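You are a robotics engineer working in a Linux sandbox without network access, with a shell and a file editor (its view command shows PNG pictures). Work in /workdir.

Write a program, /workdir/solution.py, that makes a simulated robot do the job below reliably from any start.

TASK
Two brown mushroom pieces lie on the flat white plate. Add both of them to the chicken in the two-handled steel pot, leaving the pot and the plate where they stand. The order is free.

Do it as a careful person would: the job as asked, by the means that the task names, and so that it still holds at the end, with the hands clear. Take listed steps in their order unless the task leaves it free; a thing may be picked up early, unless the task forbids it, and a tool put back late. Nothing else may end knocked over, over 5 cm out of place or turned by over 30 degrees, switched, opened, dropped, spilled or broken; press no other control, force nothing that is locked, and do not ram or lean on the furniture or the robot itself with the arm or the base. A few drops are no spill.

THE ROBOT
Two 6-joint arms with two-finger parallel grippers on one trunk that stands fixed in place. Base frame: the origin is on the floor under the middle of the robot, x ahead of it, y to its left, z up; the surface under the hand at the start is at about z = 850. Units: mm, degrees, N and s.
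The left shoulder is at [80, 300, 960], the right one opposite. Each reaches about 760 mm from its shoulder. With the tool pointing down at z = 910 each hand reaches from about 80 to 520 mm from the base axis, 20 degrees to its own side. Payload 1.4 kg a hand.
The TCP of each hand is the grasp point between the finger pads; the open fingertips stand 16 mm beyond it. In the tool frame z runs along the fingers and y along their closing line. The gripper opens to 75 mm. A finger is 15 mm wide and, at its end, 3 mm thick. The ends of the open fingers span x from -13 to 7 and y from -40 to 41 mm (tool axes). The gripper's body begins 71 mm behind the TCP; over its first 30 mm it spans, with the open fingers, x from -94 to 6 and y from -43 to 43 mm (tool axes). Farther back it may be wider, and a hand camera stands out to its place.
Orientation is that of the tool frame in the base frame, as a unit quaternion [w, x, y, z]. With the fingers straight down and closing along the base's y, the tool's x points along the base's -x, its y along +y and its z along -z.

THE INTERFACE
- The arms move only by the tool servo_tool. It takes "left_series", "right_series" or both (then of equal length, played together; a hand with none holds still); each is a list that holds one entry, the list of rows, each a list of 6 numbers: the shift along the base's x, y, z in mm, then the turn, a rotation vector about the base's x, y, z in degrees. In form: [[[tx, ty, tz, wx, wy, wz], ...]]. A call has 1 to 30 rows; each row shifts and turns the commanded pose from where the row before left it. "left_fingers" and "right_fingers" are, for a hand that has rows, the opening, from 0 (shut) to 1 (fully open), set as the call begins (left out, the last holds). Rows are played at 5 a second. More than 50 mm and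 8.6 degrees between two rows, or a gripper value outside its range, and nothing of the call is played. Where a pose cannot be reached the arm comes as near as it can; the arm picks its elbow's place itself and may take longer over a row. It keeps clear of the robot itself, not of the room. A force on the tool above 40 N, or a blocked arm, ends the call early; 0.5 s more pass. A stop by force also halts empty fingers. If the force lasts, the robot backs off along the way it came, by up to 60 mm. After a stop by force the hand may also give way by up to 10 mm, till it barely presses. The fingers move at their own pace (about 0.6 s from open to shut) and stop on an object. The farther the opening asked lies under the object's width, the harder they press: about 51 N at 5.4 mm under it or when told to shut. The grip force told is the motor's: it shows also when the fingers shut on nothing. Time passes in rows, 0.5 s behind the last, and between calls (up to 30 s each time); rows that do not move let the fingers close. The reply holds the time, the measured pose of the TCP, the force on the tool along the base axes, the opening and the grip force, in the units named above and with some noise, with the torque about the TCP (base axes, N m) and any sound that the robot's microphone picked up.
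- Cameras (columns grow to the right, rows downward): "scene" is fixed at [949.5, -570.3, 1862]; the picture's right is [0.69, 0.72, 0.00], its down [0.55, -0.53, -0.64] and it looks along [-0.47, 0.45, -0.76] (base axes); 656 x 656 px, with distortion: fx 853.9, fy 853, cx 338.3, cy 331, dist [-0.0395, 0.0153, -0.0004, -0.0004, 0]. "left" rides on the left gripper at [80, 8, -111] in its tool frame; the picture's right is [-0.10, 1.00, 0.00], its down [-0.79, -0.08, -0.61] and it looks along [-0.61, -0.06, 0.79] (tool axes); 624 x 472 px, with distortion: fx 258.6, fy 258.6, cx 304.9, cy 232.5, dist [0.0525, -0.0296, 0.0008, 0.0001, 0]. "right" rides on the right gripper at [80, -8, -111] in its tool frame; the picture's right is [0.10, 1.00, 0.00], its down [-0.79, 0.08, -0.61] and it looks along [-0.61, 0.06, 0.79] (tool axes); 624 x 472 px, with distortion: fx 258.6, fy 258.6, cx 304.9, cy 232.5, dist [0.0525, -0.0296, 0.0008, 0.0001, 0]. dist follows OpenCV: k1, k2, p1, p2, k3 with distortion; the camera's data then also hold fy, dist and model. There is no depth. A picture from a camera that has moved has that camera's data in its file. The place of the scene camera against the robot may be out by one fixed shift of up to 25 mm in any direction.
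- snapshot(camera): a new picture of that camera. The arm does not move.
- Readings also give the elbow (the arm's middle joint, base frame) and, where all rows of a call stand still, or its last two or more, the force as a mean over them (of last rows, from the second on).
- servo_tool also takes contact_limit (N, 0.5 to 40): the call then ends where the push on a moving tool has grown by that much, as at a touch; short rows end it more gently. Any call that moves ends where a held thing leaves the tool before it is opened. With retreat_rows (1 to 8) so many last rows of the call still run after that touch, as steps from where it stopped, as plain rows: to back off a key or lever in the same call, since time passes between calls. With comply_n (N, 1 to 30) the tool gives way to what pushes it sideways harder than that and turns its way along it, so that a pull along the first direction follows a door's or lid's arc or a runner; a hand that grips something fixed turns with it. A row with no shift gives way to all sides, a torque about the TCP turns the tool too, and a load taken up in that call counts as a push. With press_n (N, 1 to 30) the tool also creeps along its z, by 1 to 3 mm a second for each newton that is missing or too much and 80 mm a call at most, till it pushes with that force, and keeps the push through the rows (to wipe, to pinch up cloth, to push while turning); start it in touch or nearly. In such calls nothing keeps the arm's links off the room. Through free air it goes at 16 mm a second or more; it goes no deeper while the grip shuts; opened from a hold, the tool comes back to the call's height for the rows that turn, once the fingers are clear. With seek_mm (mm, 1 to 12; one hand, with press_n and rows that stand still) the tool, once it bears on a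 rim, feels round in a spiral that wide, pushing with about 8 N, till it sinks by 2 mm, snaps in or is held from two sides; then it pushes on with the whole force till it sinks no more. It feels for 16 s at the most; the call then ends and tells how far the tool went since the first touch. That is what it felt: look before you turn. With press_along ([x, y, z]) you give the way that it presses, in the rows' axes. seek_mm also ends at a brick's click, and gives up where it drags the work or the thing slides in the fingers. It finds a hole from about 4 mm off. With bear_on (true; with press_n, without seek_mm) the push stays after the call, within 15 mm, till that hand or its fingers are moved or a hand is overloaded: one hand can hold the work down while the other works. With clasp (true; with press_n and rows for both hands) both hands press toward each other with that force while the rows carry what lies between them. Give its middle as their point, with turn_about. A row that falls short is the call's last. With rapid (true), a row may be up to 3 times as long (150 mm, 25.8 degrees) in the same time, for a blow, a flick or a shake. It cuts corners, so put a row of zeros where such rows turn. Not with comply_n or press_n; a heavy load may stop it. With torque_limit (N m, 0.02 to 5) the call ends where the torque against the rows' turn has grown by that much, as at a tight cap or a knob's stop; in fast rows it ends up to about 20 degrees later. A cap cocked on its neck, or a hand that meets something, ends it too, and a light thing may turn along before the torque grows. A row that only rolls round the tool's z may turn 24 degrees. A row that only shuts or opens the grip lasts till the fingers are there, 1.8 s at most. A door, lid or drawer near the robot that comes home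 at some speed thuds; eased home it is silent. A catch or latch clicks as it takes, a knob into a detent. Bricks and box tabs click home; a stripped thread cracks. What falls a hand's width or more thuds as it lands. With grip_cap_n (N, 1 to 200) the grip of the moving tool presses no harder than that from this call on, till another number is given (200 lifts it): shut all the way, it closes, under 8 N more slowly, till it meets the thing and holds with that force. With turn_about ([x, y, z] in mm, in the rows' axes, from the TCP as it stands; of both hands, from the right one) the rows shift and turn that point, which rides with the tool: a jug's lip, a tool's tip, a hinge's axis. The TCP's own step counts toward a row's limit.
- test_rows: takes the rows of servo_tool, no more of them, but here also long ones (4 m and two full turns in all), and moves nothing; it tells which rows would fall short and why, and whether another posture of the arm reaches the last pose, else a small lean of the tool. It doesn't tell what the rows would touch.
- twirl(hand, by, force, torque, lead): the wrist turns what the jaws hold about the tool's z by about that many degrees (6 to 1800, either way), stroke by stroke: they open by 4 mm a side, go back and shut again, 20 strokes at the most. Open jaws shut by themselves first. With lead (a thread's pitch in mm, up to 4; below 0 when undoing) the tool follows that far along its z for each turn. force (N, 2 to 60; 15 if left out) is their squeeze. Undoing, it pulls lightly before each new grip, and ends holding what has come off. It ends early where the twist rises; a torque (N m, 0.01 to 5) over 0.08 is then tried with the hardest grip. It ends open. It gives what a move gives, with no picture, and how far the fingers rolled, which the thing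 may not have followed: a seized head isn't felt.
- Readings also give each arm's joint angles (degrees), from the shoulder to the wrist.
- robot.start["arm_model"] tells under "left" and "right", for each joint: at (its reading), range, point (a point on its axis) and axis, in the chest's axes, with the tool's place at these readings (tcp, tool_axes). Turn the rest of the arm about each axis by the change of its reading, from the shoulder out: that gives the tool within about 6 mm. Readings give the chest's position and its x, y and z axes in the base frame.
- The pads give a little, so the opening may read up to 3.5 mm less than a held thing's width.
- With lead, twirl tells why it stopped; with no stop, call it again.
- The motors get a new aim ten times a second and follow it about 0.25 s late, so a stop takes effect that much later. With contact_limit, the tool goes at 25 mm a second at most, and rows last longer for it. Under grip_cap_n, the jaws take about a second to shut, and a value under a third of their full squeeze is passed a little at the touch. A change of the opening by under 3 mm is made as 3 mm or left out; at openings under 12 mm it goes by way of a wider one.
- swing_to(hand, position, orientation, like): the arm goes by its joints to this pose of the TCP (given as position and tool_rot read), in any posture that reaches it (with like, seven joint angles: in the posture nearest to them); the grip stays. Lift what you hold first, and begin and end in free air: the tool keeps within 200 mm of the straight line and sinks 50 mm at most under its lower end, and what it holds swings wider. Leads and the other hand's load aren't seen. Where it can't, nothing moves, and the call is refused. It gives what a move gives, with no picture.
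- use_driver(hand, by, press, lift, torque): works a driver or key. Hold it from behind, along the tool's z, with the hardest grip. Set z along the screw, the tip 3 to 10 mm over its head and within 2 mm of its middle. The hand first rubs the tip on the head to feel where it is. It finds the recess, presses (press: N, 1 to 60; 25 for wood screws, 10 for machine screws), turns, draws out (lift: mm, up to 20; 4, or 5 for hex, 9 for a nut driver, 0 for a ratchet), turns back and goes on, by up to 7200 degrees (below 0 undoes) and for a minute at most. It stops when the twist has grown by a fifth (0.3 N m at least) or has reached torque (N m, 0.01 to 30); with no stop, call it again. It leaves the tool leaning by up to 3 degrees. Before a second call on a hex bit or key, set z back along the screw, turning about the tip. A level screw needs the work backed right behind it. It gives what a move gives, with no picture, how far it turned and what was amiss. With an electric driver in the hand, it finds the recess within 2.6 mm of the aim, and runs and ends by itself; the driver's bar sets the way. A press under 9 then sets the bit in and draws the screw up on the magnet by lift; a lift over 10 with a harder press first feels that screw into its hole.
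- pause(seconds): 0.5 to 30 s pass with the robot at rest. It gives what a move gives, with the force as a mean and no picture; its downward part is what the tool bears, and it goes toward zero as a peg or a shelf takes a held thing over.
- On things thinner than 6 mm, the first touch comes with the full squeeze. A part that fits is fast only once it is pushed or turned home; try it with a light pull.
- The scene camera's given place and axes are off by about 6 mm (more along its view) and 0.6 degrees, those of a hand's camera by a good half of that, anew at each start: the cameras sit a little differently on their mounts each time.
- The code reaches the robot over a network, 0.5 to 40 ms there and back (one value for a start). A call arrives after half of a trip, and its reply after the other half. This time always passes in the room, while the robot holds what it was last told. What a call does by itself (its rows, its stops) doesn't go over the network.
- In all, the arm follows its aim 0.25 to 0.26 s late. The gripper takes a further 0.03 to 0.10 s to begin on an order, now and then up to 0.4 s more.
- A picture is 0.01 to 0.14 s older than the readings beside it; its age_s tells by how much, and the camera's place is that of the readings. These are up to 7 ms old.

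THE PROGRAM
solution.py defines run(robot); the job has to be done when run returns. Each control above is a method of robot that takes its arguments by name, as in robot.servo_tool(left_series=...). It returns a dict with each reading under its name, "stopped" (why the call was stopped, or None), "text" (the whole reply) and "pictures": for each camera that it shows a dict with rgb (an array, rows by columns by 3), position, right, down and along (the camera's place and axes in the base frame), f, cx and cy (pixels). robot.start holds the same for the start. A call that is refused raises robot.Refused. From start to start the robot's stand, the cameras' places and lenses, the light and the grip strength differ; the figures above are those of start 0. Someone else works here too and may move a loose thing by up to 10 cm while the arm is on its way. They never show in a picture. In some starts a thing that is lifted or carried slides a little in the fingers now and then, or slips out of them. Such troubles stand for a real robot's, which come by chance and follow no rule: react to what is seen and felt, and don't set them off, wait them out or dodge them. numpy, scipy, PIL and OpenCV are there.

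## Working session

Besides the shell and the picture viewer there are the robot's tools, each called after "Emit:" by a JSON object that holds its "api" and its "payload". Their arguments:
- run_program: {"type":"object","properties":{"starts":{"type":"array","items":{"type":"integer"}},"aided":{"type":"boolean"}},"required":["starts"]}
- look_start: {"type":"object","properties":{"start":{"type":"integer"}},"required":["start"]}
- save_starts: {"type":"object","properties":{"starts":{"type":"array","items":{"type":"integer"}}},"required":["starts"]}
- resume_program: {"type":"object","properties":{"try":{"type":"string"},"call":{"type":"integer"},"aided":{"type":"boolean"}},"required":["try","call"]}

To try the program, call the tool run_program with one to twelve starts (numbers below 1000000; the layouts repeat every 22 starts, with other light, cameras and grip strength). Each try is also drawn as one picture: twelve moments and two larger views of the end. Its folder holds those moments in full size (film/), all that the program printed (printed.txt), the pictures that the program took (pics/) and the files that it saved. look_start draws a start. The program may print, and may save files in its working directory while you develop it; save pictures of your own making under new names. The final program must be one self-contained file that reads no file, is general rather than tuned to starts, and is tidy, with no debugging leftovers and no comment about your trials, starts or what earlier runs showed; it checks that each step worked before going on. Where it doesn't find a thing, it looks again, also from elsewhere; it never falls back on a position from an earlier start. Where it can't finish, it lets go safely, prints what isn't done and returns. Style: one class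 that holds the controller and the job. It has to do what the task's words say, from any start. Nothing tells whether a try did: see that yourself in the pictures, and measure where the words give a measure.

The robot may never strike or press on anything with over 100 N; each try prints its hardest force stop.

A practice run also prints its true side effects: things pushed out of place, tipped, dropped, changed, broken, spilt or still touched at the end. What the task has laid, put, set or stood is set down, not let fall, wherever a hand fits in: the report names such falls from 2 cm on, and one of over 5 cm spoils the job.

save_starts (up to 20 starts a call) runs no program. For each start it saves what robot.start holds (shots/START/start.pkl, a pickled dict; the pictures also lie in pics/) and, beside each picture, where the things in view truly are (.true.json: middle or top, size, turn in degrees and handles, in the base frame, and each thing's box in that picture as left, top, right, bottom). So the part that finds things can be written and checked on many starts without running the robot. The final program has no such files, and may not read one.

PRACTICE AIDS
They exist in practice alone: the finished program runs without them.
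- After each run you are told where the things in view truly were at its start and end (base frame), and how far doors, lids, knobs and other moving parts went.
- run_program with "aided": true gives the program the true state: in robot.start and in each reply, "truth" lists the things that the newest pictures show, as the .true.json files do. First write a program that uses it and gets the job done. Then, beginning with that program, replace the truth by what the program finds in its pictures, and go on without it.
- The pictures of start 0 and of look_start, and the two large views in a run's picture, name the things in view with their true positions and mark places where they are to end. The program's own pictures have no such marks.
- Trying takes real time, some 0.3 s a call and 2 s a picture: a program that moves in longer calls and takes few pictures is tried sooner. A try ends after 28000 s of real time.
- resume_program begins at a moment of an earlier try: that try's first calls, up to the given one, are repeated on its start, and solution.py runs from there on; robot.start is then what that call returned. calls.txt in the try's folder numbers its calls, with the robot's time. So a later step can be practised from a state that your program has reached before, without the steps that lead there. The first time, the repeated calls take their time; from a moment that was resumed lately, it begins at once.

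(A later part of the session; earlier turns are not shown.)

View /tmp/m.png

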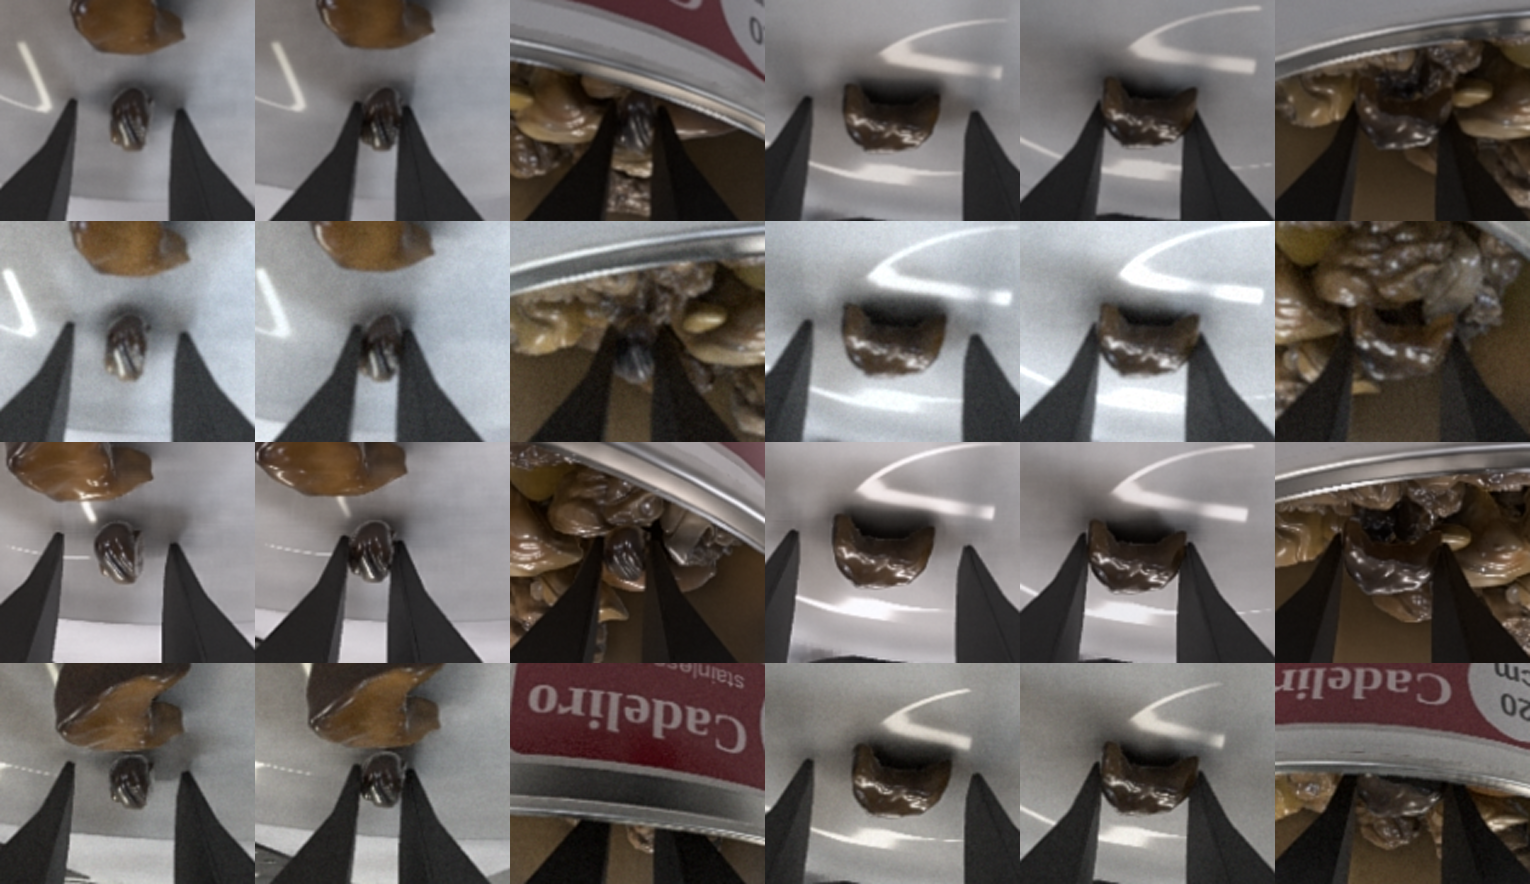

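```bash
cd /workdir && cat dev/build.sh && wc -l dev/job.py && sed -n 1,450p dev/job.py
```

```text
#!/bin/bash
# usage: build.sh final|log|pics
cd /workdir
case $1 in
final) cp dev/job.py solution.py;;
log) cat dev/job.py > solution.py; sed 's/__DBG__/False/' dev/hook.py >> solution.py;;
pics) cat dev/job.py > solution.py; sed 's/__DBG__/True/' dev/hook.py >> solution.py;;
esac
python3 -c "import solution" && wc -l solution.py
858 dev/job.py
"""Adds the two mushroom pieces on the plate to the chicken in the steel pot."""
from itertools import chain
from types import SimpleNamespace

import cv2
import numpy as np
from scipy import ndimage
from scipy.linalg import block_diag
from scipy.optimize import least_squares
from scipy.spatial.transform import Rotation

UP = np.array([0.0, 0.0, 1.0])


def unit(v):
    return v / np.linalg.norm(v, axis=-1, keepdims=True)


def level_gap(a, b):
    return np.linalg.norm((a - b)[..., :2], axis=-1)


def matrix(rotvec):
    return cv2.Rodrigues(np.asarray(rotvec, float))[0]


def rotvec(turn):
    return Rotation.from_matrix(turn).as_rotvec()


def heading(yaw):
    return np.array([np.cos(np.radians(yaw)), np.sin(np.radians(yaw)), 0.0])


def attitude(yaw, tilt, roll=0.0):
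    """Tool axes: fingers down, swung forward by tilt towards yaw, rolled about themselves."""
    return Rotation.from_euler("ZYZ", [yaw, -tilt, roll], degrees=True).as_matrix() @ np.diag([-1.0, 1, -1])


def disc(radius):
    y, x = np.mgrid[-radius:radius + 1, -radius:radius + 1]
    return (x * x + y * y <= radius * radius + 1).astype(np.uint8)


class MushroomJob:
    """Poses are those of the right hand's fingertips, in mm in the base frame; a turn holds the tool's axes."""

    PIECES = 2
    ATTEMPTS = 12
    COUNTER = 850.0
    LYING = COUNTER + 13                    # height of the middle of a piece that lies about
    RIM = COUNTER + 100                     # first guess at the height of the pot's rim
    FULL_OPENING = 75.0
    TOUCH_N, HOLD_N = 0.5, 1.6              # grip forces: a piece is felt, a piece is held; it dents at 7 N
    NOTCH = 2.1                             # asking for this change of the opening gives the smallest step, 3 mm
    TIP = np.array([6.5, 0.0, 15.0])        # the fingers' lowest corner, from the TCP in tool axes
    PAD = 17.0                              # level width of a leaning finger's end
    YAWS, SHIFTS = np.arange(-180, 180, 5), np.arange(-24, 25)
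    JOINTS = [0, 1, 3, 4, 5, 6]
    JOINT_PLAY = 1, 3, 3, 3, 1.2, 4.5       # degrees by which a joint may differ from its reading
    CELL = 2.0                              # mm a cell of the heap's height map
    APPROACH = 140, 75, 30                  # places to look from, back along the fingers from the grasp
    SURVEY = ((110, 0, 27, 25), (80, -15, 29, 50), (70, -15, 29, 75),  # behind and beside the pot, tilt, roll
              (100, 10, 29, 0), (80, 15, 29, -40), (110, 30, 29, -10))

    def __init__(self, robot):
        self.robot = robot
        self.state = robot.start
        self.sift = cv2.SIFT_create(1200, contrastThreshold=0.02)
        self.views, self.pairs, self.surveys = [], [], []
        self.untouched_since = 0
        self.joint_errors, self.other_error = np.zeros(6), np.zeros(6)
        self.pot = self.plate = self.held = None
        self.stirred = True
        self.added = 0
        self.load_arm()
        self.calibrate_camera()

    # ---- the job

    def run(self):
        self.make_room()
        trouble = None
        for _ in range(self.ATTEMPTS):
            try:
                if self.finished():
                    trouble = None
                    break
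            except (RuntimeError, self.robot.Refused) as setback:
                trouble = setback
                print(f"Setback: {setback}")
                self.back_off()
        if self.held:
            self.put_back()
        self.clear_hand()
        if trouble or self.added < self.PIECES:
            print(f"Not done: {min(self.added, self.PIECES)} of {self.PIECES} pieces seen to be in the pot; "
                  f"{trouble or 'no other piece was found outside it'}.")
        else:
            print("Both mushroom pieces are in the pot.")

    def finished(self):
        """Adds the next piece to the pot, or tells that none is left outside."""
        if self.stirred:
            self.survey_pot()
        if not self.held:
            pieces = self.find_pieces()
            if not pieces:
                return True
            self.pick(pieces)
        self.set_down()
        return False

    def make_room(self):
        self.state = self.robot.servo_tool(left_series=[[[-10, 10, 20, 0, 0, 0]] * 6 + [[-5, 15, 0, 0, 0, 0]] * 4])
        self.back_off()

    def places(self, hints):
        """Where to look: at the hints, then all round the shoulder."""
        yield from hints
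        for yaw in (20, 50, -10, 75):
            yield self.pivots[0] + 520 * heading(yaw)

    def look_at(self, place):
        yaw = self.bearing(place)
        tip = self.pivots[0] + np.clip(level_gap(place, self.pivots[0]) - 80, 250, 520) * heading(yaw)
        self.travel(np.r_[tip[:2], self.safe_height() + 25], attitude(yaw, 27))
        return self.look()

    def find_pot(self):
        """The middle of the pot's rim, roughly."""
        if self.pot and self.pot_in_place(self.look()):
            return self.pot.centre
        rim = self.find_rim(self.look_from_outside())
        for place in self.places([rim.centre] if rim else []):
            if rim := self.find_rim(self.look_at(place - 70 * heading(self.bearing(place)))):
                return rim.centre
        raise RuntimeError("the pot is nowhere to be seen")

    def survey_pot(self):
        """Measures the rim and the heap of food, and counts a piece as added where the heap has grown."""
        if not self.held:
            self.set_fingers(4)
        centre, views = self.find_pot(), []
        yaw = self.bearing(centre)
        for back, side, tilt, roll in self.SURVEY:
            tip = centre - back * heading(yaw) + side * heading(yaw + 90) + 95 * UP
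            self.travel(tip, attitude(yaw, tilt, roll))
            views.append(self.look())
        pot = self.fit_pot(views)
        before, self.pot, self.stirred = self.pot, pot, False
        if before and not self.held and self.growth(before, pot) > 5.0:
            self.added += 1

    def find_pieces(self):
        """The pieces outside the pot, the nearest first; looks further afield while one is missing."""
        self.set_fingers(self.FULL_OPENING)
        hints = [seen.point for view in self.views[self.untouched_since:] for seen in self.loose(view)][-1:]
        if self.plate is not None:
            hints += [self.plate, (self.plate + self.pot.centre) / 2]
        for place in hints:
            if found := self.loose(self.look_at(place)):
                return self.take_note(found)
        hints = [seen.point for seen in self.loose(self.look_from_outside())]
        for place in self.places(hints) if self.added < self.PIECES else hints:
            if found := self.loose(self.look_at(place)):
                return self.take_note(found)
        return []

    def take_note(self, sightings):
        pieces = sorted(map(self.locate, sightings), key=lambda piece: level_gap(piece.centre, self.pivots[0]))
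        if self.plate is None:
            self.plate = np.mean([piece.centre for piece in pieces], 0)
        return pieces

    def pick(self, pieces):
        """Closes in on a piece from picture to picture; after the first, the grasp is chosen anew."""
        piece, turn = self.plan_grasp(pieces, pieces)
        others = [other for other in pieces if other is not piece]
        for back in self.APPROACH:
            grip = self.grip(piece, turn)
            self.set_fingers(grip.breadth + 22)
            self.travel(grip.tip - back * turn[:, 2], turn)
            piece = self.follow(piece, self.look())
            if back == self.APPROACH[0]:
                piece, turn = self.plan_grasp([piece], others, turn)
        self.untouched_since = len(self.views)
        underside = self.straddle(piece, turn)
        self.pinch(self.grip(piece, turn).breadth)
        tip, turn = self.pose()
        self.held = SimpleNamespace(tip=tip, turn=turn, overhang=max(0.0, tip[2] - underside))
        self.move(tip + 50 * UP, turn, pace=12.0)

    def straddle(self, piece, turn):
        """Lowers the open fingers round a piece and gives the height of its underside.

        Where they meet the plate early, the piece lies higher, and so nearer along the line of sight.
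        """
        for _ in range(3):
            early = self.lower(self.grip(piece, turn).tip, turn)
            if early < 4.5:
                return self.pose()[0][2] if early else piece.centre[2] - 5
            piece.centre = self.on_level(piece.seen.view, piece.seen.ray, piece.centre[2] + early)
            self.move(self.grip(piece, turn).tip - self.APPROACH[-1] * turn[:, 2], turn, pace=12.0)
        raise RuntimeError("the fingers do not get down beside the piece")

    def pinch(self, breadth):
        """Closes by the smallest steps; near the piece, 4 mm back before two steps make a gain of only 2 mm."""
        force = 0.0
        while force < self.HOLD_N:
            if self.opening() < 10:
                raise RuntimeError("the fingers close on nothing")
            if force > self.TOUCH_N or self.opening() < breadth + 4:
                self.set_fingers(self.opening() + 4)
                self.set_fingers(self.opening() - self.NOTCH)
            self.set_fingers(self.opening() - self.NOTCH)
            force = self.grip_force()

    def set_down(self):
        spot, turn = self.plan_set_down()
        self.travel(np.r_[(self.pot.centre + spot)[:2], self.safe_height()], turn)
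        self.stirred = True
        if not self.pot_in_place(self.look()):
            raise RuntimeError("the pot is no longer where it was")
        self.move(self.pot.centre + spot + 28 * UP, turn, pace=15.0)
        self.look()
        self.lower(self.pot.centre + spot, turn)
        self.let_go()

    def let_go(self):
        for _ in range(3):
            self.set_fingers(self.opening() + 4)
        if self.grip_force() > self.TOUCH_N:
            raise RuntimeError("the piece has stayed between the fingers")
        self.held = None
        self.rise()

    def put_back(self):
        try:
            self.travel(self.held.tip + 25 * UP, self.held.turn)
            self.lower(self.held.tip, self.held.turn)
            self.let_go()
        except (RuntimeError, self.robot.Refused) as setback:
            print(f"The piece could not be put back: {setback}")

    def back_off(self):
        try:
            self.rise()
        except (RuntimeError, self.robot.Refused) as setback:
            print(f"The hand could not rise freely: {setback}")

    def clear_hand(self):
        yaw = self.bearing(self.pose()[0])
        try:
            self.travel(self.pivots[0] + 330 * heading(yaw) + 70 * UP, attitude(yaw, 15))
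            self.set_fingers(self.FULL_OPENING)
        except (RuntimeError, self.robot.Refused) as setback:
            print(f"The hand could not draw back: {setback}")

    # ---- planning

    def rate_grips(self, footprint):
        """By the hand's heading and its shift along that: how far a piece could slither as the pads close on it."""
        ahead, across = (footprint @ np.array([heading(yaw + extra) for yaw in self.YAWS]).T for extra in (0, 90))
        between = np.abs(ahead[..., None] - self.SHIFTS) < self.PAD / 2
        left, right = (np.where(between, side * across[..., None], -99).max(0) for side in (1, -1))
        edges = "wrap", "nearest"
        width = ndimage.gaussian_filter(np.maximum(left + right, 0), 0.8, mode=edges)
        turn, slide = np.mgrid[-5:6, -6:7]
        least = ndimage.grey_erosion(width, structure=-0.2 * np.hypot(1.8 * turn, 2 * slide), mode="wrap")
        risk = ndimage.gaussian_filter(width - least + np.maximum(10 - width, 0), (1.2, 2.5), mode=edges)
        return SimpleNamespace(risk=risk + 0.04 * np.abs(self.SHIFTS), middle=(left - right) / 2)

    def grip(self, piece, turn):
        """Where the fingertips go to take a piece with this turn, the breadth that they must clear, and the risk."""
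        across = turn[:, 1]
        ahead = np.cross(across, UP)
        row = np.argmax([heading(yaw) @ ahead for yaw in self.YAWS])
        column = piece.grips.risk[row].argmin()
        middle = piece.grips.middle[row, column]
        return SimpleNamespace(tip=piece.centre + (self.SHIFTS[column] - 5.0) * ahead + middle * across - 2.5 * UP,
                               breadth=2 * np.abs(piece.footprint @ across - middle).max(),
                               risk=piece.grips.risk[row, column])

    def hand_points(self, tip, turn, opening):
        """Points on the outside of the fingers, the gripper's body and the camera."""
        half = opening / 2
        sides = ((0, half + 3, -6), (-12, half + 3, -6), (0, half + 13, -35), (-30, half + 13, -35), (0, half + 28, -75),
                 (-55, half + 28, -75), (0, 45, -90), (-50, 45, -90), (-100, 45, -90), (-100, 0, -90), (0, 0, -90))
        points = [(x, side * y, z) for x, y, z in sides for side in (-1, 1)]
        points += [self.mount + 15 * side * axis for axis in np.eye(3) for side in (-1, 1)]
        points += [self.mount * (share, share, 1) for share in (0.25, 0.5, 0.75)]
        return tip + np.array(points) @ turn.T

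    def crowding(self, points):
        """A cost for hand points near the pot's wall or where its handles may be; endless if they would touch."""
        out, above = level_gap(points, self.pot.centre) - self.pot.radius - 3, points[..., 2] - self.pot.centre[2]
        wall = np.hypot(out, np.maximum(above, 0)).min()
        handles = np.hypot(np.maximum(np.abs(out - 28) - 28, 0), np.maximum(np.abs(above + 3) - 6, 0)).min()
        return np.inf if wall < 10 else max(0, 22 - wall) + max(0, 12 - handles)

    def best_turn(self, tip, cost):
        """The cheapest turn with which the arm reaches a point, and its cost; endless if there is none."""
        bearing = self.bearing(tip)
        options = sorted((cost(attitude(yaw, tilt), yaw - bearing, tilt), yaw, tilt)
                         for yaw in self.YAWS if abs(yaw - bearing) < 72 for tilt in range(14, 47, 4))
        turns = ((attitude(yaw, tilt), price) for price, yaw, tilt in options if price < np.inf)
        return next((option for option in turns if self.reaches(tip, option[0])), (None, np.inf))

    def plan_grasp(self, pieces, neighbours, present=None):
        """The piece and the turn that give the safest grip, with room for the hand all the way down."""
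        plans = []
        for piece in pieces:
            def cost(turn, swerve, tilt):
                grip = self.grip(piece, turn)
                hand = self.hand_points(grip.tip, turn, grip.breadth + 22)
                way = hand - np.arange(0, self.APPROACH[0], 15)[:, None, None] * turn[:, 2]
                jostle = sum(max(0, 8 - np.linalg.norm(hand[:, None] - other.centre - other.footprint, axis=2).min())
                             for other in neighbours if other is not piece)
                change = 0 if present is None else np.linalg.norm(rotvec(turn @ present.T))
                return 5 * grip.risk + 0.1 * abs(tilt - 30) + 0.02 * abs(swerve) + self.crowding(way) + jostle + change

            plans.append((piece, *self.best_turn(piece.centre, cost)))
        piece, turn, _ = min(plans, key=lambda plan: plan[2])
        if turn is None:
            raise RuntimeError("the piece lies where the hand cannot take it")
        return piece, turn

    def plan_set_down(self):
        """The spot, from the rim's middle, where a piece can tumble least, and the turn that gets there."""
        heap = self.map_heap(self.pot)
        y, x = np.mgrid[-10:11, -10:11] * self.CELL
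        touch = ndimage.grey_dilation(heap.heights, structure=-(x * x + y * y) / 100, footprint=disc(10))
        rest = ndimage.grey_erosion(ndimage.grey_dilation(heap.heights, footprint=disc(3)), footprint=disc(11))
        out, beyond = np.linalg.norm(heap.cells, axis=-1), heap.cells @ heading(self.bearing(self.pot.centre))[:2]
        costs = ndimage.gaussian_filter(touch - rest + 10.0 * heap.unseen, 1.5) + 0.05 * out + 0.2 * np.maximum(beyond, 0)
        costs[out > self.pot.radius - 45] = np.inf
        held_tilt = np.degrees(np.arccos(-self.held.turn[2, 2]))
        while costs.min() < np.inf:
            cell = np.unravel_index(costs.argmin(), costs.shape)
            spot = np.r_[heap.cells[cell], touch[cell] + self.held.overhang + 3]

            def cost(turn, swerve, tilt):
                hand = self.hand_points(self.pot.centre + spot, turn, self.opening() + 12)
                return 0.2 * abs(tilt - held_tilt) + 0.1 * abs(swerve) + self.crowding(hand)

            turn, _ = self.best_turn(self.pot.centre + spot, cost)
            if turn is not None:
                return spot - 2.5 * np.cross(turn[:, 1], UP), turn
            costs[level_gap(heap.cells, spot[:2]) < 15] = np.inf
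        raise RuntimeError("the hand reaches no place in the pot")

    # ---- arm model

    def load_arm(self):
        model, chest = self.state["arm_model"]["right"], np.array(self.state["chest position"])
        self.zero = np.radians(model["at"])[self.JOINTS]
        self.limits = np.radians(model["range"])[self.JOINTS] + np.radians([4.0, -4.0])
        self.limits[2, 0] += np.radians(14.0)
        self.pivots = np.array(model["point"])[self.JOINTS] + chest
        self.hinges = unit(np.array(model["axis"])[self.JOINTS])
        self.zero_turn = Rotation.from_matrix(np.transpose(model["tool_axes"])).as_matrix()
        self.zero_tip = model["tcp"] + chest + self.zero_turn @ self.TIP
        by_joint = self.forward(self.zero)[2][:3]
        self.joint_spread = np.linalg.inv(np.diag(np.radians(self.JOINT_PLAY) ** -2) + by_joint.T @ by_joint / 4.0 ** 2)

    def forward(self, joints):
        turn, shift, pivots, hinges = np.eye(3), np.zeros(3), [], []
        for pivot, hinge, angle in zip(self.pivots, self.hinges, joints - self.zero):
            pivots.append(turn @ pivot + shift)
            hinges.append(turn @ hinge)
            turn = turn @ matrix(hinge * angle)
            shift = pivots[-1] - turn @ pivot
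        tip = turn @ self.zero_tip + shift
        jacobian = np.vstack([np.cross(hinges, tip - np.array(pivots)).T, np.transpose(hinges)])
        return tip, turn @ self.zero_turn, jacobian

    def solve(self, tip, turn, joints):
        """Joint angles nearest to a pose as read, and how far they miss it."""
        weight = np.array([1, 1, 1, 60, 60, 60.0])

        def miss(joints):
            here, axes, _ = self.forward(joints)
            return weight * np.r_[here - tip, rotvec(axes @ turn.T)]

        fit = least_squares(miss, np.clip(joints, *(self.limits + [1e-3, -1e-3]).T),
                            lambda joints: weight[:, None] * self.forward(joints)[2],
                            self.limits.T, ftol=1e-4, xtol=1e-5, max_nfev=40)
        return fit.x, np.linalg.norm(fit.fun)

    def reaches(self, tip, turn):
        return self.solve(*self.as_read(tip, turn), self.zero)[1] < 0.3

    def bearing(self, point):
        return np.degrees(np.arctan2(*(point - self.pivots[0])[1::-1]))

    # ---- motion

    def read_pose(self):
        turn = Rotation.from_quat(np.roll(self.state["right_tool_rot"], -1)).as_matrix()
        return self.state["right_position"] + turn @ self.TIP, turn

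    def joints(self):
        return np.radians(self.state["right_joint angles"])[self.JOINTS]

    def error(self):
        """The shift and the turn by which the hand, in its present posture, lies off its readings."""
        return self.forward(self.joints())[2] @ self.joint_errors + self.other_error

    def pose(self):
        (tip, turn), error = self.read_pose(), self.error()
        return tip + error[:3], matrix(error[3:]) @ turn

    def as_read(self, tip, turn):
        error = self.error()
        return tip - error[:3], matrix(-error[3:]) @ turn

    def opening(self):
        return self.state["right_gripper_width"]

    def set_fingers(self, opening):
        self.state = self.robot.servo_tool(right_series=[[[0] * 6]], right_fingers=min(1.0, opening / self.FULL_OPENING))

    def grip_force(self):
        """The squeeze; a mean of three readings where one leaves doubt."""
        readings = [self.state["right_finger_force"]]
        while len(readings) < 3 and 0.2 < readings[0] < 2.5:
            self.state = self.robot.pause(seconds=0.5)
            readings.append(self.state["right_finger_force"])
        return np.mean(readings)

    def still_held(self):
        """Feels for the piece, and follows it up by one step where the grip has gone slack."""
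        if self.grip_force() > self.TOUCH_N:
            return True
        self.set_fingers(self.opening() - self.NOTCH)
        return self.grip_force() > self.TOUCH_N

    def play(self, rows):
        self.state = self.robot.servo_tool(right_series=[np.asarray(rows, float).tolist()])
        stopped = self.state["stopped"]
        if self.held and not self.still_held():
            self.held = None
            self.stirred |= level_gap(self.pose()[0], self.pot.centre) < self.pot.radius + 40
            raise RuntimeError("the piece has slipped out of the fingers")
        if stopped:
            raise RuntimeError(f"the arm was stopped: {stopped}")

    def move(self, tip, turn, pace=30.0):
        """Takes the fingertips along a straight line; where the wrist runs out, the turn yields."""
```

```bash
cd /workdir && sed -n 450,900p dev/job.py
```

```text
        """Takes the fingertips along a straight line; where the wrist runs out, the turn yields."""
        start, start_turn = self.read_pose()
        goal, goal_turn = self.as_read(tip, turn)
        swing = rotvec(goal_turn @ start_turn.T)
        count = int(max(np.linalg.norm(goal - start) / pace, np.degrees(np.linalg.norm(swing)) / 5)) + 1
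        shares = np.convolve(np.ones(count), [0.3, 0.4, 0.3]).cumsum() / count
        rows, joints, last, last_turn = [], self.joints(), start, start_turn
        for share in shares:
            here, axes = start + share * (goal - start), matrix(share * swing) @ start_turn
            joints, miss = self.solve(here, axes, joints)
            if miss > 0.3:
                wanted, (here, axes, _) = here, self.forward(joints)
                if np.linalg.norm(here - wanted) > 20:
                    raise RuntimeError("the arm does not reach that far")
            row = np.r_[here - last - (axes - last_turn) @ self.TIP, np.degrees(rotvec(axes @ last_turn.T))]
            parts = int(max(np.linalg.norm(row[:3]) / 45, np.linalg.norm(row[3:]) / 8)) + 1
            rows += [row / parts] * parts
            last, last_turn = here, axes
        rows.append(np.zeros(6))
        for first in range(0, len(rows), 30):
            self.play(rows[first:first + 30])

    def lower(self, tip, turn):
        """Goes down by stages, as the joints lag. If the hand bears, takes the push back and tells how early it was."""
        lag = np.zeros(3)
        for share in (0.7, 1, 1, 1, 1):
            start = self.pose()[0]
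            goal = start + share * (tip - start)
            self.move(goal, turn, pace=5.0)
            here, turn = self.pose()
            if np.linalg.norm(here - goal) > 20:
                raise RuntimeError("the hand does not get to its place")
            if here[2] - tip[2] < 2.0:
                break
            if start[2] - here[2] < 0.3 * (start[2] - goal[2]):
                self.move(here + lag + here - goal, turn, pace=5.0)
                return here[2] - tip[2]
            lag = here - goal
        return 0.0

    def safe_height(self):
        return max(self.COUNTER + 135, self.pot.centre[2] + 38 if self.pot else 0)

    def rise(self):
        tip, turn = self.pose()
        if tip[2] < self.safe_height() - 10:
            self.move(np.r_[tip[:2], self.safe_height() + 15], turn, pace=20.0)

    def travel(self, tip, turn):
        """Goes to a pose, over the height of the pot's rim unless the way is short."""
        here, axes = self.pose()
        if level_gap(tip, here) > 70 or np.linalg.norm(rotvec(turn @ axes.T)) > 0.4:
            self.rise()
            if tip[2] < self.safe_height() - 10:
                self.move(np.r_[tip[:2], self.safe_height()], turn)
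        self.move(tip, turn)

    # ---- pictures

    def view(self, picture):
        colour = cv2.GaussianBlur(picture["rgb"].astype(np.float32), (0, 0), 0.7)
        level = colour.sum(2)
        colour /= np.median(colour[(level > np.percentile(level, 60)) & (colour.max(2) < 253)], 0)
        red, green, blue = colour.transpose(2, 0, 1)
        warmth = (red - blue) / (red + blue + 0.1)
        brown = ((warmth > 0.11) & (green - blue > 0.15 * (red - blue))).astype(np.uint8)
        brown = ndimage.binary_fill_holes(cv2.morphologyEx(brown, cv2.MORPH_CLOSE, disc(1)))
        return SimpleNamespace(
            grey=colour.mean(2), warmth=warmth, blobs=ndimage.label(brown)[0],
            lens=np.array([[picture["f"], 0, picture["cx"]], [0, picture["fy"], picture["cy"]], [0, 0, 1.0]]),
            dist=np.array(picture["dist"], float), place=np.array(picture["position"], float),
            axes=Rotation.from_matrix(np.transpose([picture[k] for k in ("right", "down", "along")])).as_matrix())

    @staticmethod
    def project(view, points):
        x, y, z = np.moveaxis((points - view.place) @ view.axes, -1, 0)
        x, y = x / np.maximum(z, 1.0), y / np.maximum(z, 1.0)
        r2 = np.minimum(x * x + y * y, 2.6)
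        k1, k2, p1, p2, k3 = view.dist
        gain = 1 + r2 * (k1 + r2 * (k2 + r2 * k3)) + 2 * (p1 * y + p2 * x)
        return np.stack([x * gain + p2 * r2, y * gain + p1 * r2], -1) * np.diag(view.lens)[:2] + view.lens[:2, 2]

    @staticmethod
    def sight_lines(view, pixels):
        """Unit rays through pixels, in the camera's axes."""
        flat = cv2.undistortPoints(np.reshape(pixels, (-1, 1, 2)).astype(float), view.lens, view.dist)[:, 0]
        return unit(np.c_[flat, np.ones(len(flat))])

    @staticmethod
    def on_level(view, rays, height):
        rays = rays @ view.axes.T
        return view.place + rays * ((height - view.place[2]) / np.minimum(rays[..., 2:], -1e-3))

    def calibrate_camera(self):
        """Finds the camera's place on the hand from where the two open fingertips show."""
        view = self.view(self.state["pictures"]["right"])
        tip, turn = self.read_pose()
        self.mount, self.mount_axes = turn.T @ (view.place - tip), turn.T @ view.axes
        self.nominal_mount = self.mount
        span, rays = self.opening() + 3.4, []
        for side in (-0.5, 0.5):
            x, y = self.project(view, tip + side * span * turn[:, 1]).astype(int) - 22
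            patch = cv2.resize(view.grey[y:y + 50, x:x + 44], None, fx=4, fy=4, interpolation=cv2.INTER_CUBIC)
            parts = ndimage.label(patch < (np.percentile(patch, 3) + np.median(patch[:40])) / 2)[0]
            rows, columns = np.nonzero(parts == 1 + np.bincount(parts.ravel())[1:].argmax())
            end = np.array([columns[rows < rows.min() + 6].mean() + 0.5, rows.min()]) / 4 - 0.5
            ray = self.mount_axes @ self.sight_lines(view, end + (x, y))[0]
            rays.append(ray / np.linalg.norm(ray[::2]))
        mount = -np.mean(rays, 0) * span / (rays[1][1] - rays[0][1])
        if np.linalg.norm(mount - self.mount) < 16:
            self.mount = mount

    def look_from_outside(self):
        view = self.view(self.robot.snapshot(camera="scene")["pictures"]["scene"])
        view.pieces = self.sightings(view)
        return view

    def look(self):
        """Takes a hand picture and, by its overlap with earlier ones, finds where the hand truly is."""
        picture = self.robot.snapshot(camera="right")["pictures"]["right"]
        view = self.view(picture)
        view.number, view.read_turn = len(self.views), view.axes @ self.mount_axes.T
        view.read_tip = view.place - view.read_turn @ self.nominal_mount
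        view.error, view.by_joint = self.error(), self.forward(self.joints())[2]
        self.place_view(view)
        view.hand = self.hand_mask(view)
        points, marks = self.sift.detectAndCompute(cv2.cvtColor(picture["rgb"], cv2.COLOR_RGB2GRAY), 1 - view.hand)
        view.rays = self.sight_lines(view, [p.pt for p in points])
        view.marks = np.sqrt(marks / marks.sum(1, keepdims=True))
        apart = [np.linalg.norm(v.place - view.place) for v in self.views]
        unlike = [d + 150 * np.linalg.norm(v.axes[:, 2] - view.axes[:, 2]) for d, v in zip(apart, self.views)]
        for i in [i for i in np.argsort(unlike) if apart[i] > 15][:5]:
            self.pairs.append((i, view.number, *self.match(self.views[i], view)))
        self.views.append(view)
        self.adjust()
        view.pieces = self.sightings(view)
        return view

    def place_view(self, view):
        view.tip, view.turn = view.read_tip + view.error[:3], matrix(view.error[3:]) @ view.read_turn
        view.place, view.axes = view.tip + view.turn @ self.mount, view.turn @ self.mount_axes

    def hand_mask(self, view):
        half = self.opening() / 2
        beyond = 22 if self.held else 3
        outline = [(x, side * y, z) for side in (-1, 1) for x, y, z in
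                   ((0, half + 3 + beyond / 3, beyond), (0, half + 28, -62), (0, 55, -85), (0, 55, -150))]
        corners = self.project(view, view.tip + np.array(outline) @ view.turn.T)
        mask = np.zeros(view.grey.shape, np.uint8)
        return cv2.fillConvexPoly(mask, cv2.convexHull(corners.astype(np.int32)), 1)

    @staticmethod
    def match(a, b):
        """Rays to the features that two pictures share, where they roughly meet."""
        ray_a, ray_b, base = a.rays @ a.axes.T, b.rays @ b.axes.T, b.place - a.place
        meet = (np.abs(unit(np.cross(base, ray_a)) @ ray_b.T) < 0.06) & \
               (ray_a @ ray_b.T > np.cos(0.06 + np.linalg.norm(base) / 130))
        likeness = np.where(meet, a.marks @ b.marks.T, 0)
        second, best = np.partition(likeness, -2, axis=1)[:, -2:].T
        partner = likeness.argmax(1)
        good = (likeness.argmax(0)[partner] == np.arange(len(partner))) & (best > 0.9) & (1 - best < 0.5 * (1 - second))
        return a.rays[good], b.rays[partner[good]]

    def error_prior(self):
        """How the pictures' pose errors hang together: by the joints, by like postures, and a little not at all."""
        count = len(self.views)
        by_joint = np.vstack([view.by_joint for view in self.views])
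        posture = np.array([np.r_[view.read_tip / 200, view.read_turn.ravel() / 1.5] for view in self.views])
        near = np.exp(-0.5 * ((posture[:, None] - posture) ** 2).sum(2))
        spread = by_joint @ self.joint_spread @ by_joint.T
        spread += np.kron(near, np.diag(np.repeat([2.0, 0.005], 3) ** 2))
        spread += np.kron(np.eye(count), np.diag(np.repeat([0.9, 0.0025], 3) ** 2))
        return np.linalg.inv(spread), by_joint

    def feature_terms(self, tolerance):
        """For each pair of pictures: the unknowns it bears on, by how much its rays miss, the slopes and the weights."""
        for i, j, ray_a, ray_b in self.pairs:
            a, b = self.views[i], self.views[j]
            ray_a, ray_b, length = ray_a @ a.axes.T, ray_b @ b.axes.T, np.linalg.norm(b.place - a.place)
            base = (b.place - a.place) / length
            side_a, side_b, plane = np.cross(base, ray_a), np.cross(base, ray_b), np.cross(ray_a, ray_b)
            scale = np.sqrt((side_a ** 2 + side_b ** 2).sum(1) + 1e-3)
            gap = plane @ base
            by_shift = (plane - gap[:, None] * base) / length
            slopes = np.c_[-by_shift, np.cross(side_b, ray_a) - np.cross(a.place - a.tip, by_shift),
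                           by_shift, np.cross(ray_b, side_a) + np.cross(b.place - b.tip, by_shift)]
            weights = (1 + (gap / scale / tolerance) ** 2) ** -2 / (scale * max(tolerance, 0.003)) ** 2
            yield np.r_[6 * i:6 * i + 6, 6 * j:6 * j + 6], gap, slopes, weights

    def rim_terms(self, tolerance):
        """The same for each picture of the pot's rim, which is a level circle."""
        for number, pot in enumerate(self.surveys):
            for rim in pot.rims:
                points, gap = self.rim_gaps(pot, rim)
                outward, rays = unit(points - pot.centre), points - rim.view.place
                by_shift = outward - np.outer((outward * rays).sum(1) / rays[:, 2], UP)
                slopes = np.c_[by_shift, np.cross(points - rim.view.tip, by_shift), -by_shift, -np.ones(len(gap))]
                weights = 1 / (1 + (gap / (1 + 200 * tolerance)) ** 2) / 4.5 ** 2
                i, k = 6 * rim.view.number, 6 * len(self.views) + 4 * number
                yield np.r_[i:i + 6, k:k + 4], gap, slopes, weights

    def adjust(self):
        """Fits the pose error of each hand picture, and the rim of each survey, to all that the pictures share."""
        prior, by_joint = self.error_prior()
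        errors, extra = np.concatenate([view.error for view in self.views]), 4 * len(self.surveys)
        for tolerance in np.r_[np.geomspace(0.02, 0.002, 7), 0.002, 0.002]:
            normal, pull = block_diag(prior, 1e-3 * np.eye(extra)), np.r_[prior @ errors, np.zeros(extra)]
            for index, gap, slopes, weights in chain(self.feature_terms(tolerance), self.rim_terms(tolerance)):
                normal[np.ix_(index, index)] += slopes.T * weights @ slopes
                pull[index] += slopes.T * weights @ gap
            steps, rim_steps = np.split(np.linalg.solve(normal, -pull), [len(errors)])
            errors = errors + steps
            for view, error in zip(self.views, errors.reshape(-1, 6)):
                view.error = error
                self.place_view(view)
            for pot, step in zip(self.surveys, rim_steps.reshape(-1, 4)):
                pot.centre, pot.radius = pot.centre + step[:3], pot.radius + step[3]
        self.joint_errors = self.joint_spread @ by_joint.T @ prior @ errors
        self.other_error = errors[-6:] - by_joint[-6:] @ self.joint_errors

    # ---- the pot

    def find_rim(self, view):
        """The edge of the largest brown patch of a pot's size, where a bright rim bounds it; its place is rough."""
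        sizes = np.bincount(view.blobs.ravel())[1:]
        for label in 1 + np.argsort(-sizes)[:3]:
            patch = view.blobs == label
            edge = max(cv2.findContours(patch.astype(np.uint8), cv2.RETR_EXTERNAL, cv2.CHAIN_APPROX_NONE)[0], key=len)[:, 0]
            hull = cv2.convexHull(edge)
            outer = np.array([cv2.pointPolygonTest(hull, (int(x), int(y)), True) < 2 for x, y in edge])
            bright = cv2.dilate(view.grey, disc(3))[edge[:, 1], edge[:, 0]] > 0.55
            inside = (edge > 1).all(1) & (edge < np.array(patch.shape[::-1]) - 2).all(1)
            edge = edge[outer & bright & inside][::2]
            if len(edge) < 30 or np.median(view.warmth[patch]) < 0.18:
                continue
            rays = self.sight_lines(view, edge)
            centre, radius = cv2.minEnclosingCircle(self.on_level(view, rays, self.RIM)[:, :2].astype(np.float32))
            rim = SimpleNamespace(view=view, rays=rays, centre=np.r_[centre, self.RIM], radius=radius)
            if 60 < radius < 160 and level_gap(rim.centre, self.pivots[0]) < 800:
                return rim
        return None

    def rim_gaps(self, pot, rim):
        """Where the rays to a picture's rim meet the level of the pot's, and how far outside it they do."""
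        points = self.on_level(rim.view, rim.rays, pot.centre[2])
        return points, level_gap(points, pot.centre) - pot.radius

    def fit_pot(self, views):
        """The pot as these pictures show it; from now on its rim helps to place them."""
        rims = [rim for rim in map(self.find_rim, views) if rim]
        if len(rims) < 3:
            raise RuntimeError("the pot's rim does not show well")
        pot = SimpleNamespace(views=views, rims=rims, centre=np.median([rim.centre for rim in rims], 0),
                              radius=np.median([rim.radius for rim in rims]))
        self.surveys.append(pot)
        self.adjust()
        if max(np.median(np.abs(self.rim_gaps(pot, rim)[1])) for rim in rims) > 3.0:
            self.surveys.pop()
            raise RuntimeError("the pictures of the pot's rim disagree")
        return pot

    def pot_in_place(self, view):
        rim = self.find_rim(view)
        return rim is not None and np.median(np.abs(self.rim_gaps(self.pot, rim)[1])) < 5.0

    def heap_points(self, pot, view):
        """Points on the food, by sweeping a level plane and comparing the picture with others."""
        centre, radius = pot.centre, pot.radius
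        others = sorted(pot.views, key=lambda other: np.linalg.norm(other.place - view.place))[1:3]
        rim = self.project(view, centre + (radius - 3) * np.array([heading(yaw) for yaw in range(0, 360, 10)]))
        mask = cv2.fillPoly(np.zeros_like(view.hand), [rim.astype(np.int32)], 1) > view.hand
        if not mask.any():
            return np.zeros((0, 3))
        box = ndimage.find_objects(mask.astype(np.uint8))[0]
        y, x = np.mgrid[box]
        rays = self.sight_lines(view, np.stack([x, y], -1)).reshape(*x.shape, 3)
        heights = np.arange(self.COUNTER, centre[2] + 6, 1.5)

        def contrast(image):
            image = np.sqrt(np.clip(image, 0, 0.8))
            return image - cv2.GaussianBlur(image, (0, 0), 3.0)

        def window(image):
            return cv2.GaussianBlur(image, (0, 0), 2.2)

        own, scores = contrast(view.grey[box]), []
        for height in heights:
            points = self.on_level(view, rays, height)
            score = 0
            for other in others:
                seen = contrast(cv2.remap(other.grey, self.project(other, points).astype(np.float32), None, cv2.INTER_LINEAR))
                score += window(own * seen) / np.sqrt((window(own * own) + 2e-5) * (window(seen * seen) + 2e-5))
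            scores.append(np.where(level_gap(points, centre) < radius, score / len(others), 0))
        scores = ndimage.gaussian_filter1d(np.array(scores), 0.7, axis=0)
        height = heights[scores.argmax(0)]
        sure = mask[box] & (scores.max(0) > 0.6) & (np.abs(height - ndimage.median_filter(height, 5)) < 4)
        return self.on_level(view, rays[sure], height[sure][:, None])

    def map_heap(self, pot):
        """The heights of the food on a grid, all measured from the middle of the rim."""
        half = int(pot.radius / self.CELL) + 1
        cells = self.CELL * np.moveaxis(np.mgrid[-half:half + 1, -half:half + 1], 0, -1)
        maps = np.full((len(pot.views), *cells.shape[:2]), np.nan)
        for heights, view in zip(maps, pot.views):
            points = self.heap_points(pot, view) - pot.centre
            np.fmax.at(heights, tuple(np.round(points[:, :2].T / self.CELL).astype(int) + half), points[:, 2])
        unseen = np.isfinite(maps).sum(0) < 2
        if unseen.mean() > 0.7:
            self.stirred = True
            raise RuntimeError("the food in the pot does not show well")
        nearest = ndimage.distance_transform_edt(unseen, return_distances=False, return_indices=True)
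        heights = np.nanmedian(np.where(unseen, 0, maps), 0)[tuple(nearest)]
        return SimpleNamespace(cells=cells, heights=ndimage.median_filter(heights, 3), unseen=unseen)

    def growth(self, before, after):
        """By how much the heap has risen between two surveys, over a patch of a piece's size."""
        old, new = self.map_heap(before), self.map_heap(after)
        cells = np.moveaxis(new.cells, -1, 0) / self.CELL + len(old.cells) // 2
        rise = new.heights - ndimage.map_coordinates(old.heights, cells, order=1, mode="nearest")
        inner = np.linalg.norm(new.cells, axis=-1) < after.radius - 30
        return ndimage.median_filter(rise, footprint=disc(4))[inner].max() - np.median(rise[inner])

    # ---- the pieces

    def sightings(self, view):
        """Dark brown patches of a piece's size that lie alone on something light."""
        ground = cv2.medianBlur((200 * np.minimum(view.grey, 1.0)).astype(np.uint8), 15)
        ground = cv2.morphologyEx(ground, cv2.MORPH_CLOSE, np.ones((91, 91), np.uint8)) / 200
        dark = (view.grey * (1 - 3 * np.maximum(view.warmth, 0)) < 0.4 * ground).astype(np.uint8)
        labels, found = ndimage.label(ndimage.binary_fill_holes(cv2.morphologyEx(dark, cv2.MORPH_CLOSE, disc(2))))[0], []
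        for label, box in enumerate(ndimage.find_objects(labels), 1):
            if not all(6 < side.start < side.stop < size - 6 for side, size in zip(box, labels.shape)):
                continue
            patch = (labels == label).astype(np.uint8)
            if not 20 < patch.sum() < 12000 or np.percentile(view.warmth[patch > 0], 70) < 0.08:
                continue
            seen, ring = self.sighting(view, patch), cv2.dilate(patch, disc(6)) > cv2.dilate(patch, disc(2))
            if (8 < seen.width < 50 and 11 < seen.length < 85 and level_gap(seen.point, self.pivots[0]) < 800
                    and np.median(view.grey[ring]) > 0.45 and np.median(view.warmth[ring]) < 0.08):
                found.append(seen)
        return found

    def sighting(self, view, patch):
        rays = self.sight_lines(view, np.argwhere(patch)[:, ::-1])
        ray = unit(np.average(rays, 0, rays[:, 2] ** 3))
        point = self.on_level(view, ray, self.LYING)
        spread = np.abs(np.linalg.eigvalsh(np.cov(rays.T, aweights=rays[:, 2] ** 3))[1:])
        width, length = 4 * np.sqrt(spread) * np.linalg.norm(point - view.place)
        return SimpleNamespace(view=view, patch=patch, ray=ray, point=point, width=width, length=length)

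    def loose(self, view):
        """The sightings that are not of the pot, and not far from where the plate is known to be."""
        def outside(seen):
            way = np.linspace(self.on_level(view, seen.ray, self.pot.centre[2]), seen.point, 20)
            return level_gap(way, self.pot.centre).min() > self.pot.radius

        return [seen for seen in view.pieces if outside(seen) and (self.plate is None or level_gap(seen.point, self.plate) < 330)]

    def follow(self, piece, view):
        """The same piece, measured anew in the latest picture, without a neighbour that overlaps it there."""
        bulk = np.vstack([piece.footprint - 6 * UP, piece.footprint + 6 * UP])
        for slack in (0, 3, -3, 6, -6, 10, -10, 14, -14):
            corners = self.project(view, bulk + self.on_level(piece.seen.view, piece.seen.ray, piece.centre[2] + slack))
            expected = cv2.fillConvexPoly(np.zeros_like(view.hand), cv2.convexHull(corners.astype(np.int32)), 1)
            for seen in view.pieces:
                if (seen.patch & expected).sum() > 0.6 * min(expected.sum(), seen.patch.sum()):
                    if seen.patch.sum() > 1.15 * expected.sum():
                        seen = self.sighting(view, seen.patch & cv2.dilate(expected, disc(4)))
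                        view.pieces = [seen]
                    return self.locate(seen)
        self.untouched_since = view.number
        raise RuntimeError("the piece is no longer where it was")

    def locate(self, sighting):
        """A piece's middle and shape, from one sighting and those earlier ones that agree with it."""
        def cone(seen, centre):
            ray = seen.view.axes @ seen.ray
            return (np.eye(3) - np.outer(ray, ray)) / (0.5 + 0.005 * np.linalg.norm(centre - seen.view.place)) ** 2

        weight = np.outer(UP, UP) / 6.0 ** 2 + cone(sighting, sighting.point)
        centre, used = sighting.point, [sighting]
        for view in reversed(self.views[self.untouched_since:-1]):
            options = []
            for seen in view.pieces:
                own = cone(seen, centre)
                merged = np.linalg.solve(weight + own, weight @ centre + own @ view.place)
                strain = (merged - centre) @ weight @ (merged - centre) + (merged - view.place) @ own @ (merged - view.place)
                options.append((strain, merged, weight + own, seen))
            if options and min(option[0] for option in options) < 7:
                _, centre, weight, seen = min(options, key=lambda option: option[0])
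                used.append(seen)
        footprint = self.footprint(used[:4], centre)
        if len(footprint) < 40:
            raise RuntimeError("the pictures of the piece disagree")
        return SimpleNamespace(centre=centre, seen=sighting, footprint=footprint, grips=self.rate_grips(footprint))

    def footprint(self, sightings, centre):
        """Level points, from a piece's middle, over and under which all its outlines leave room for it."""
        cells = np.mgrid[-40:41, -40:41, 0:1].reshape(3, -1).T.astype(float)
        for seen in sightings:
            middle = seen.view.place + seen.view.axes @ seen.ray * np.linalg.norm(centre - seen.view.place)
            for height in (-2.5, 2.5):
                pixels = self.project(seen.view, middle + cells + height * UP)
                cells = cells[ndimage.map_coordinates(seen.patch.astype(float), pixels.T[::-1], order=1) > 0.3]
        return cells


def run(robot):
    MushroomJob(robot).run()
```

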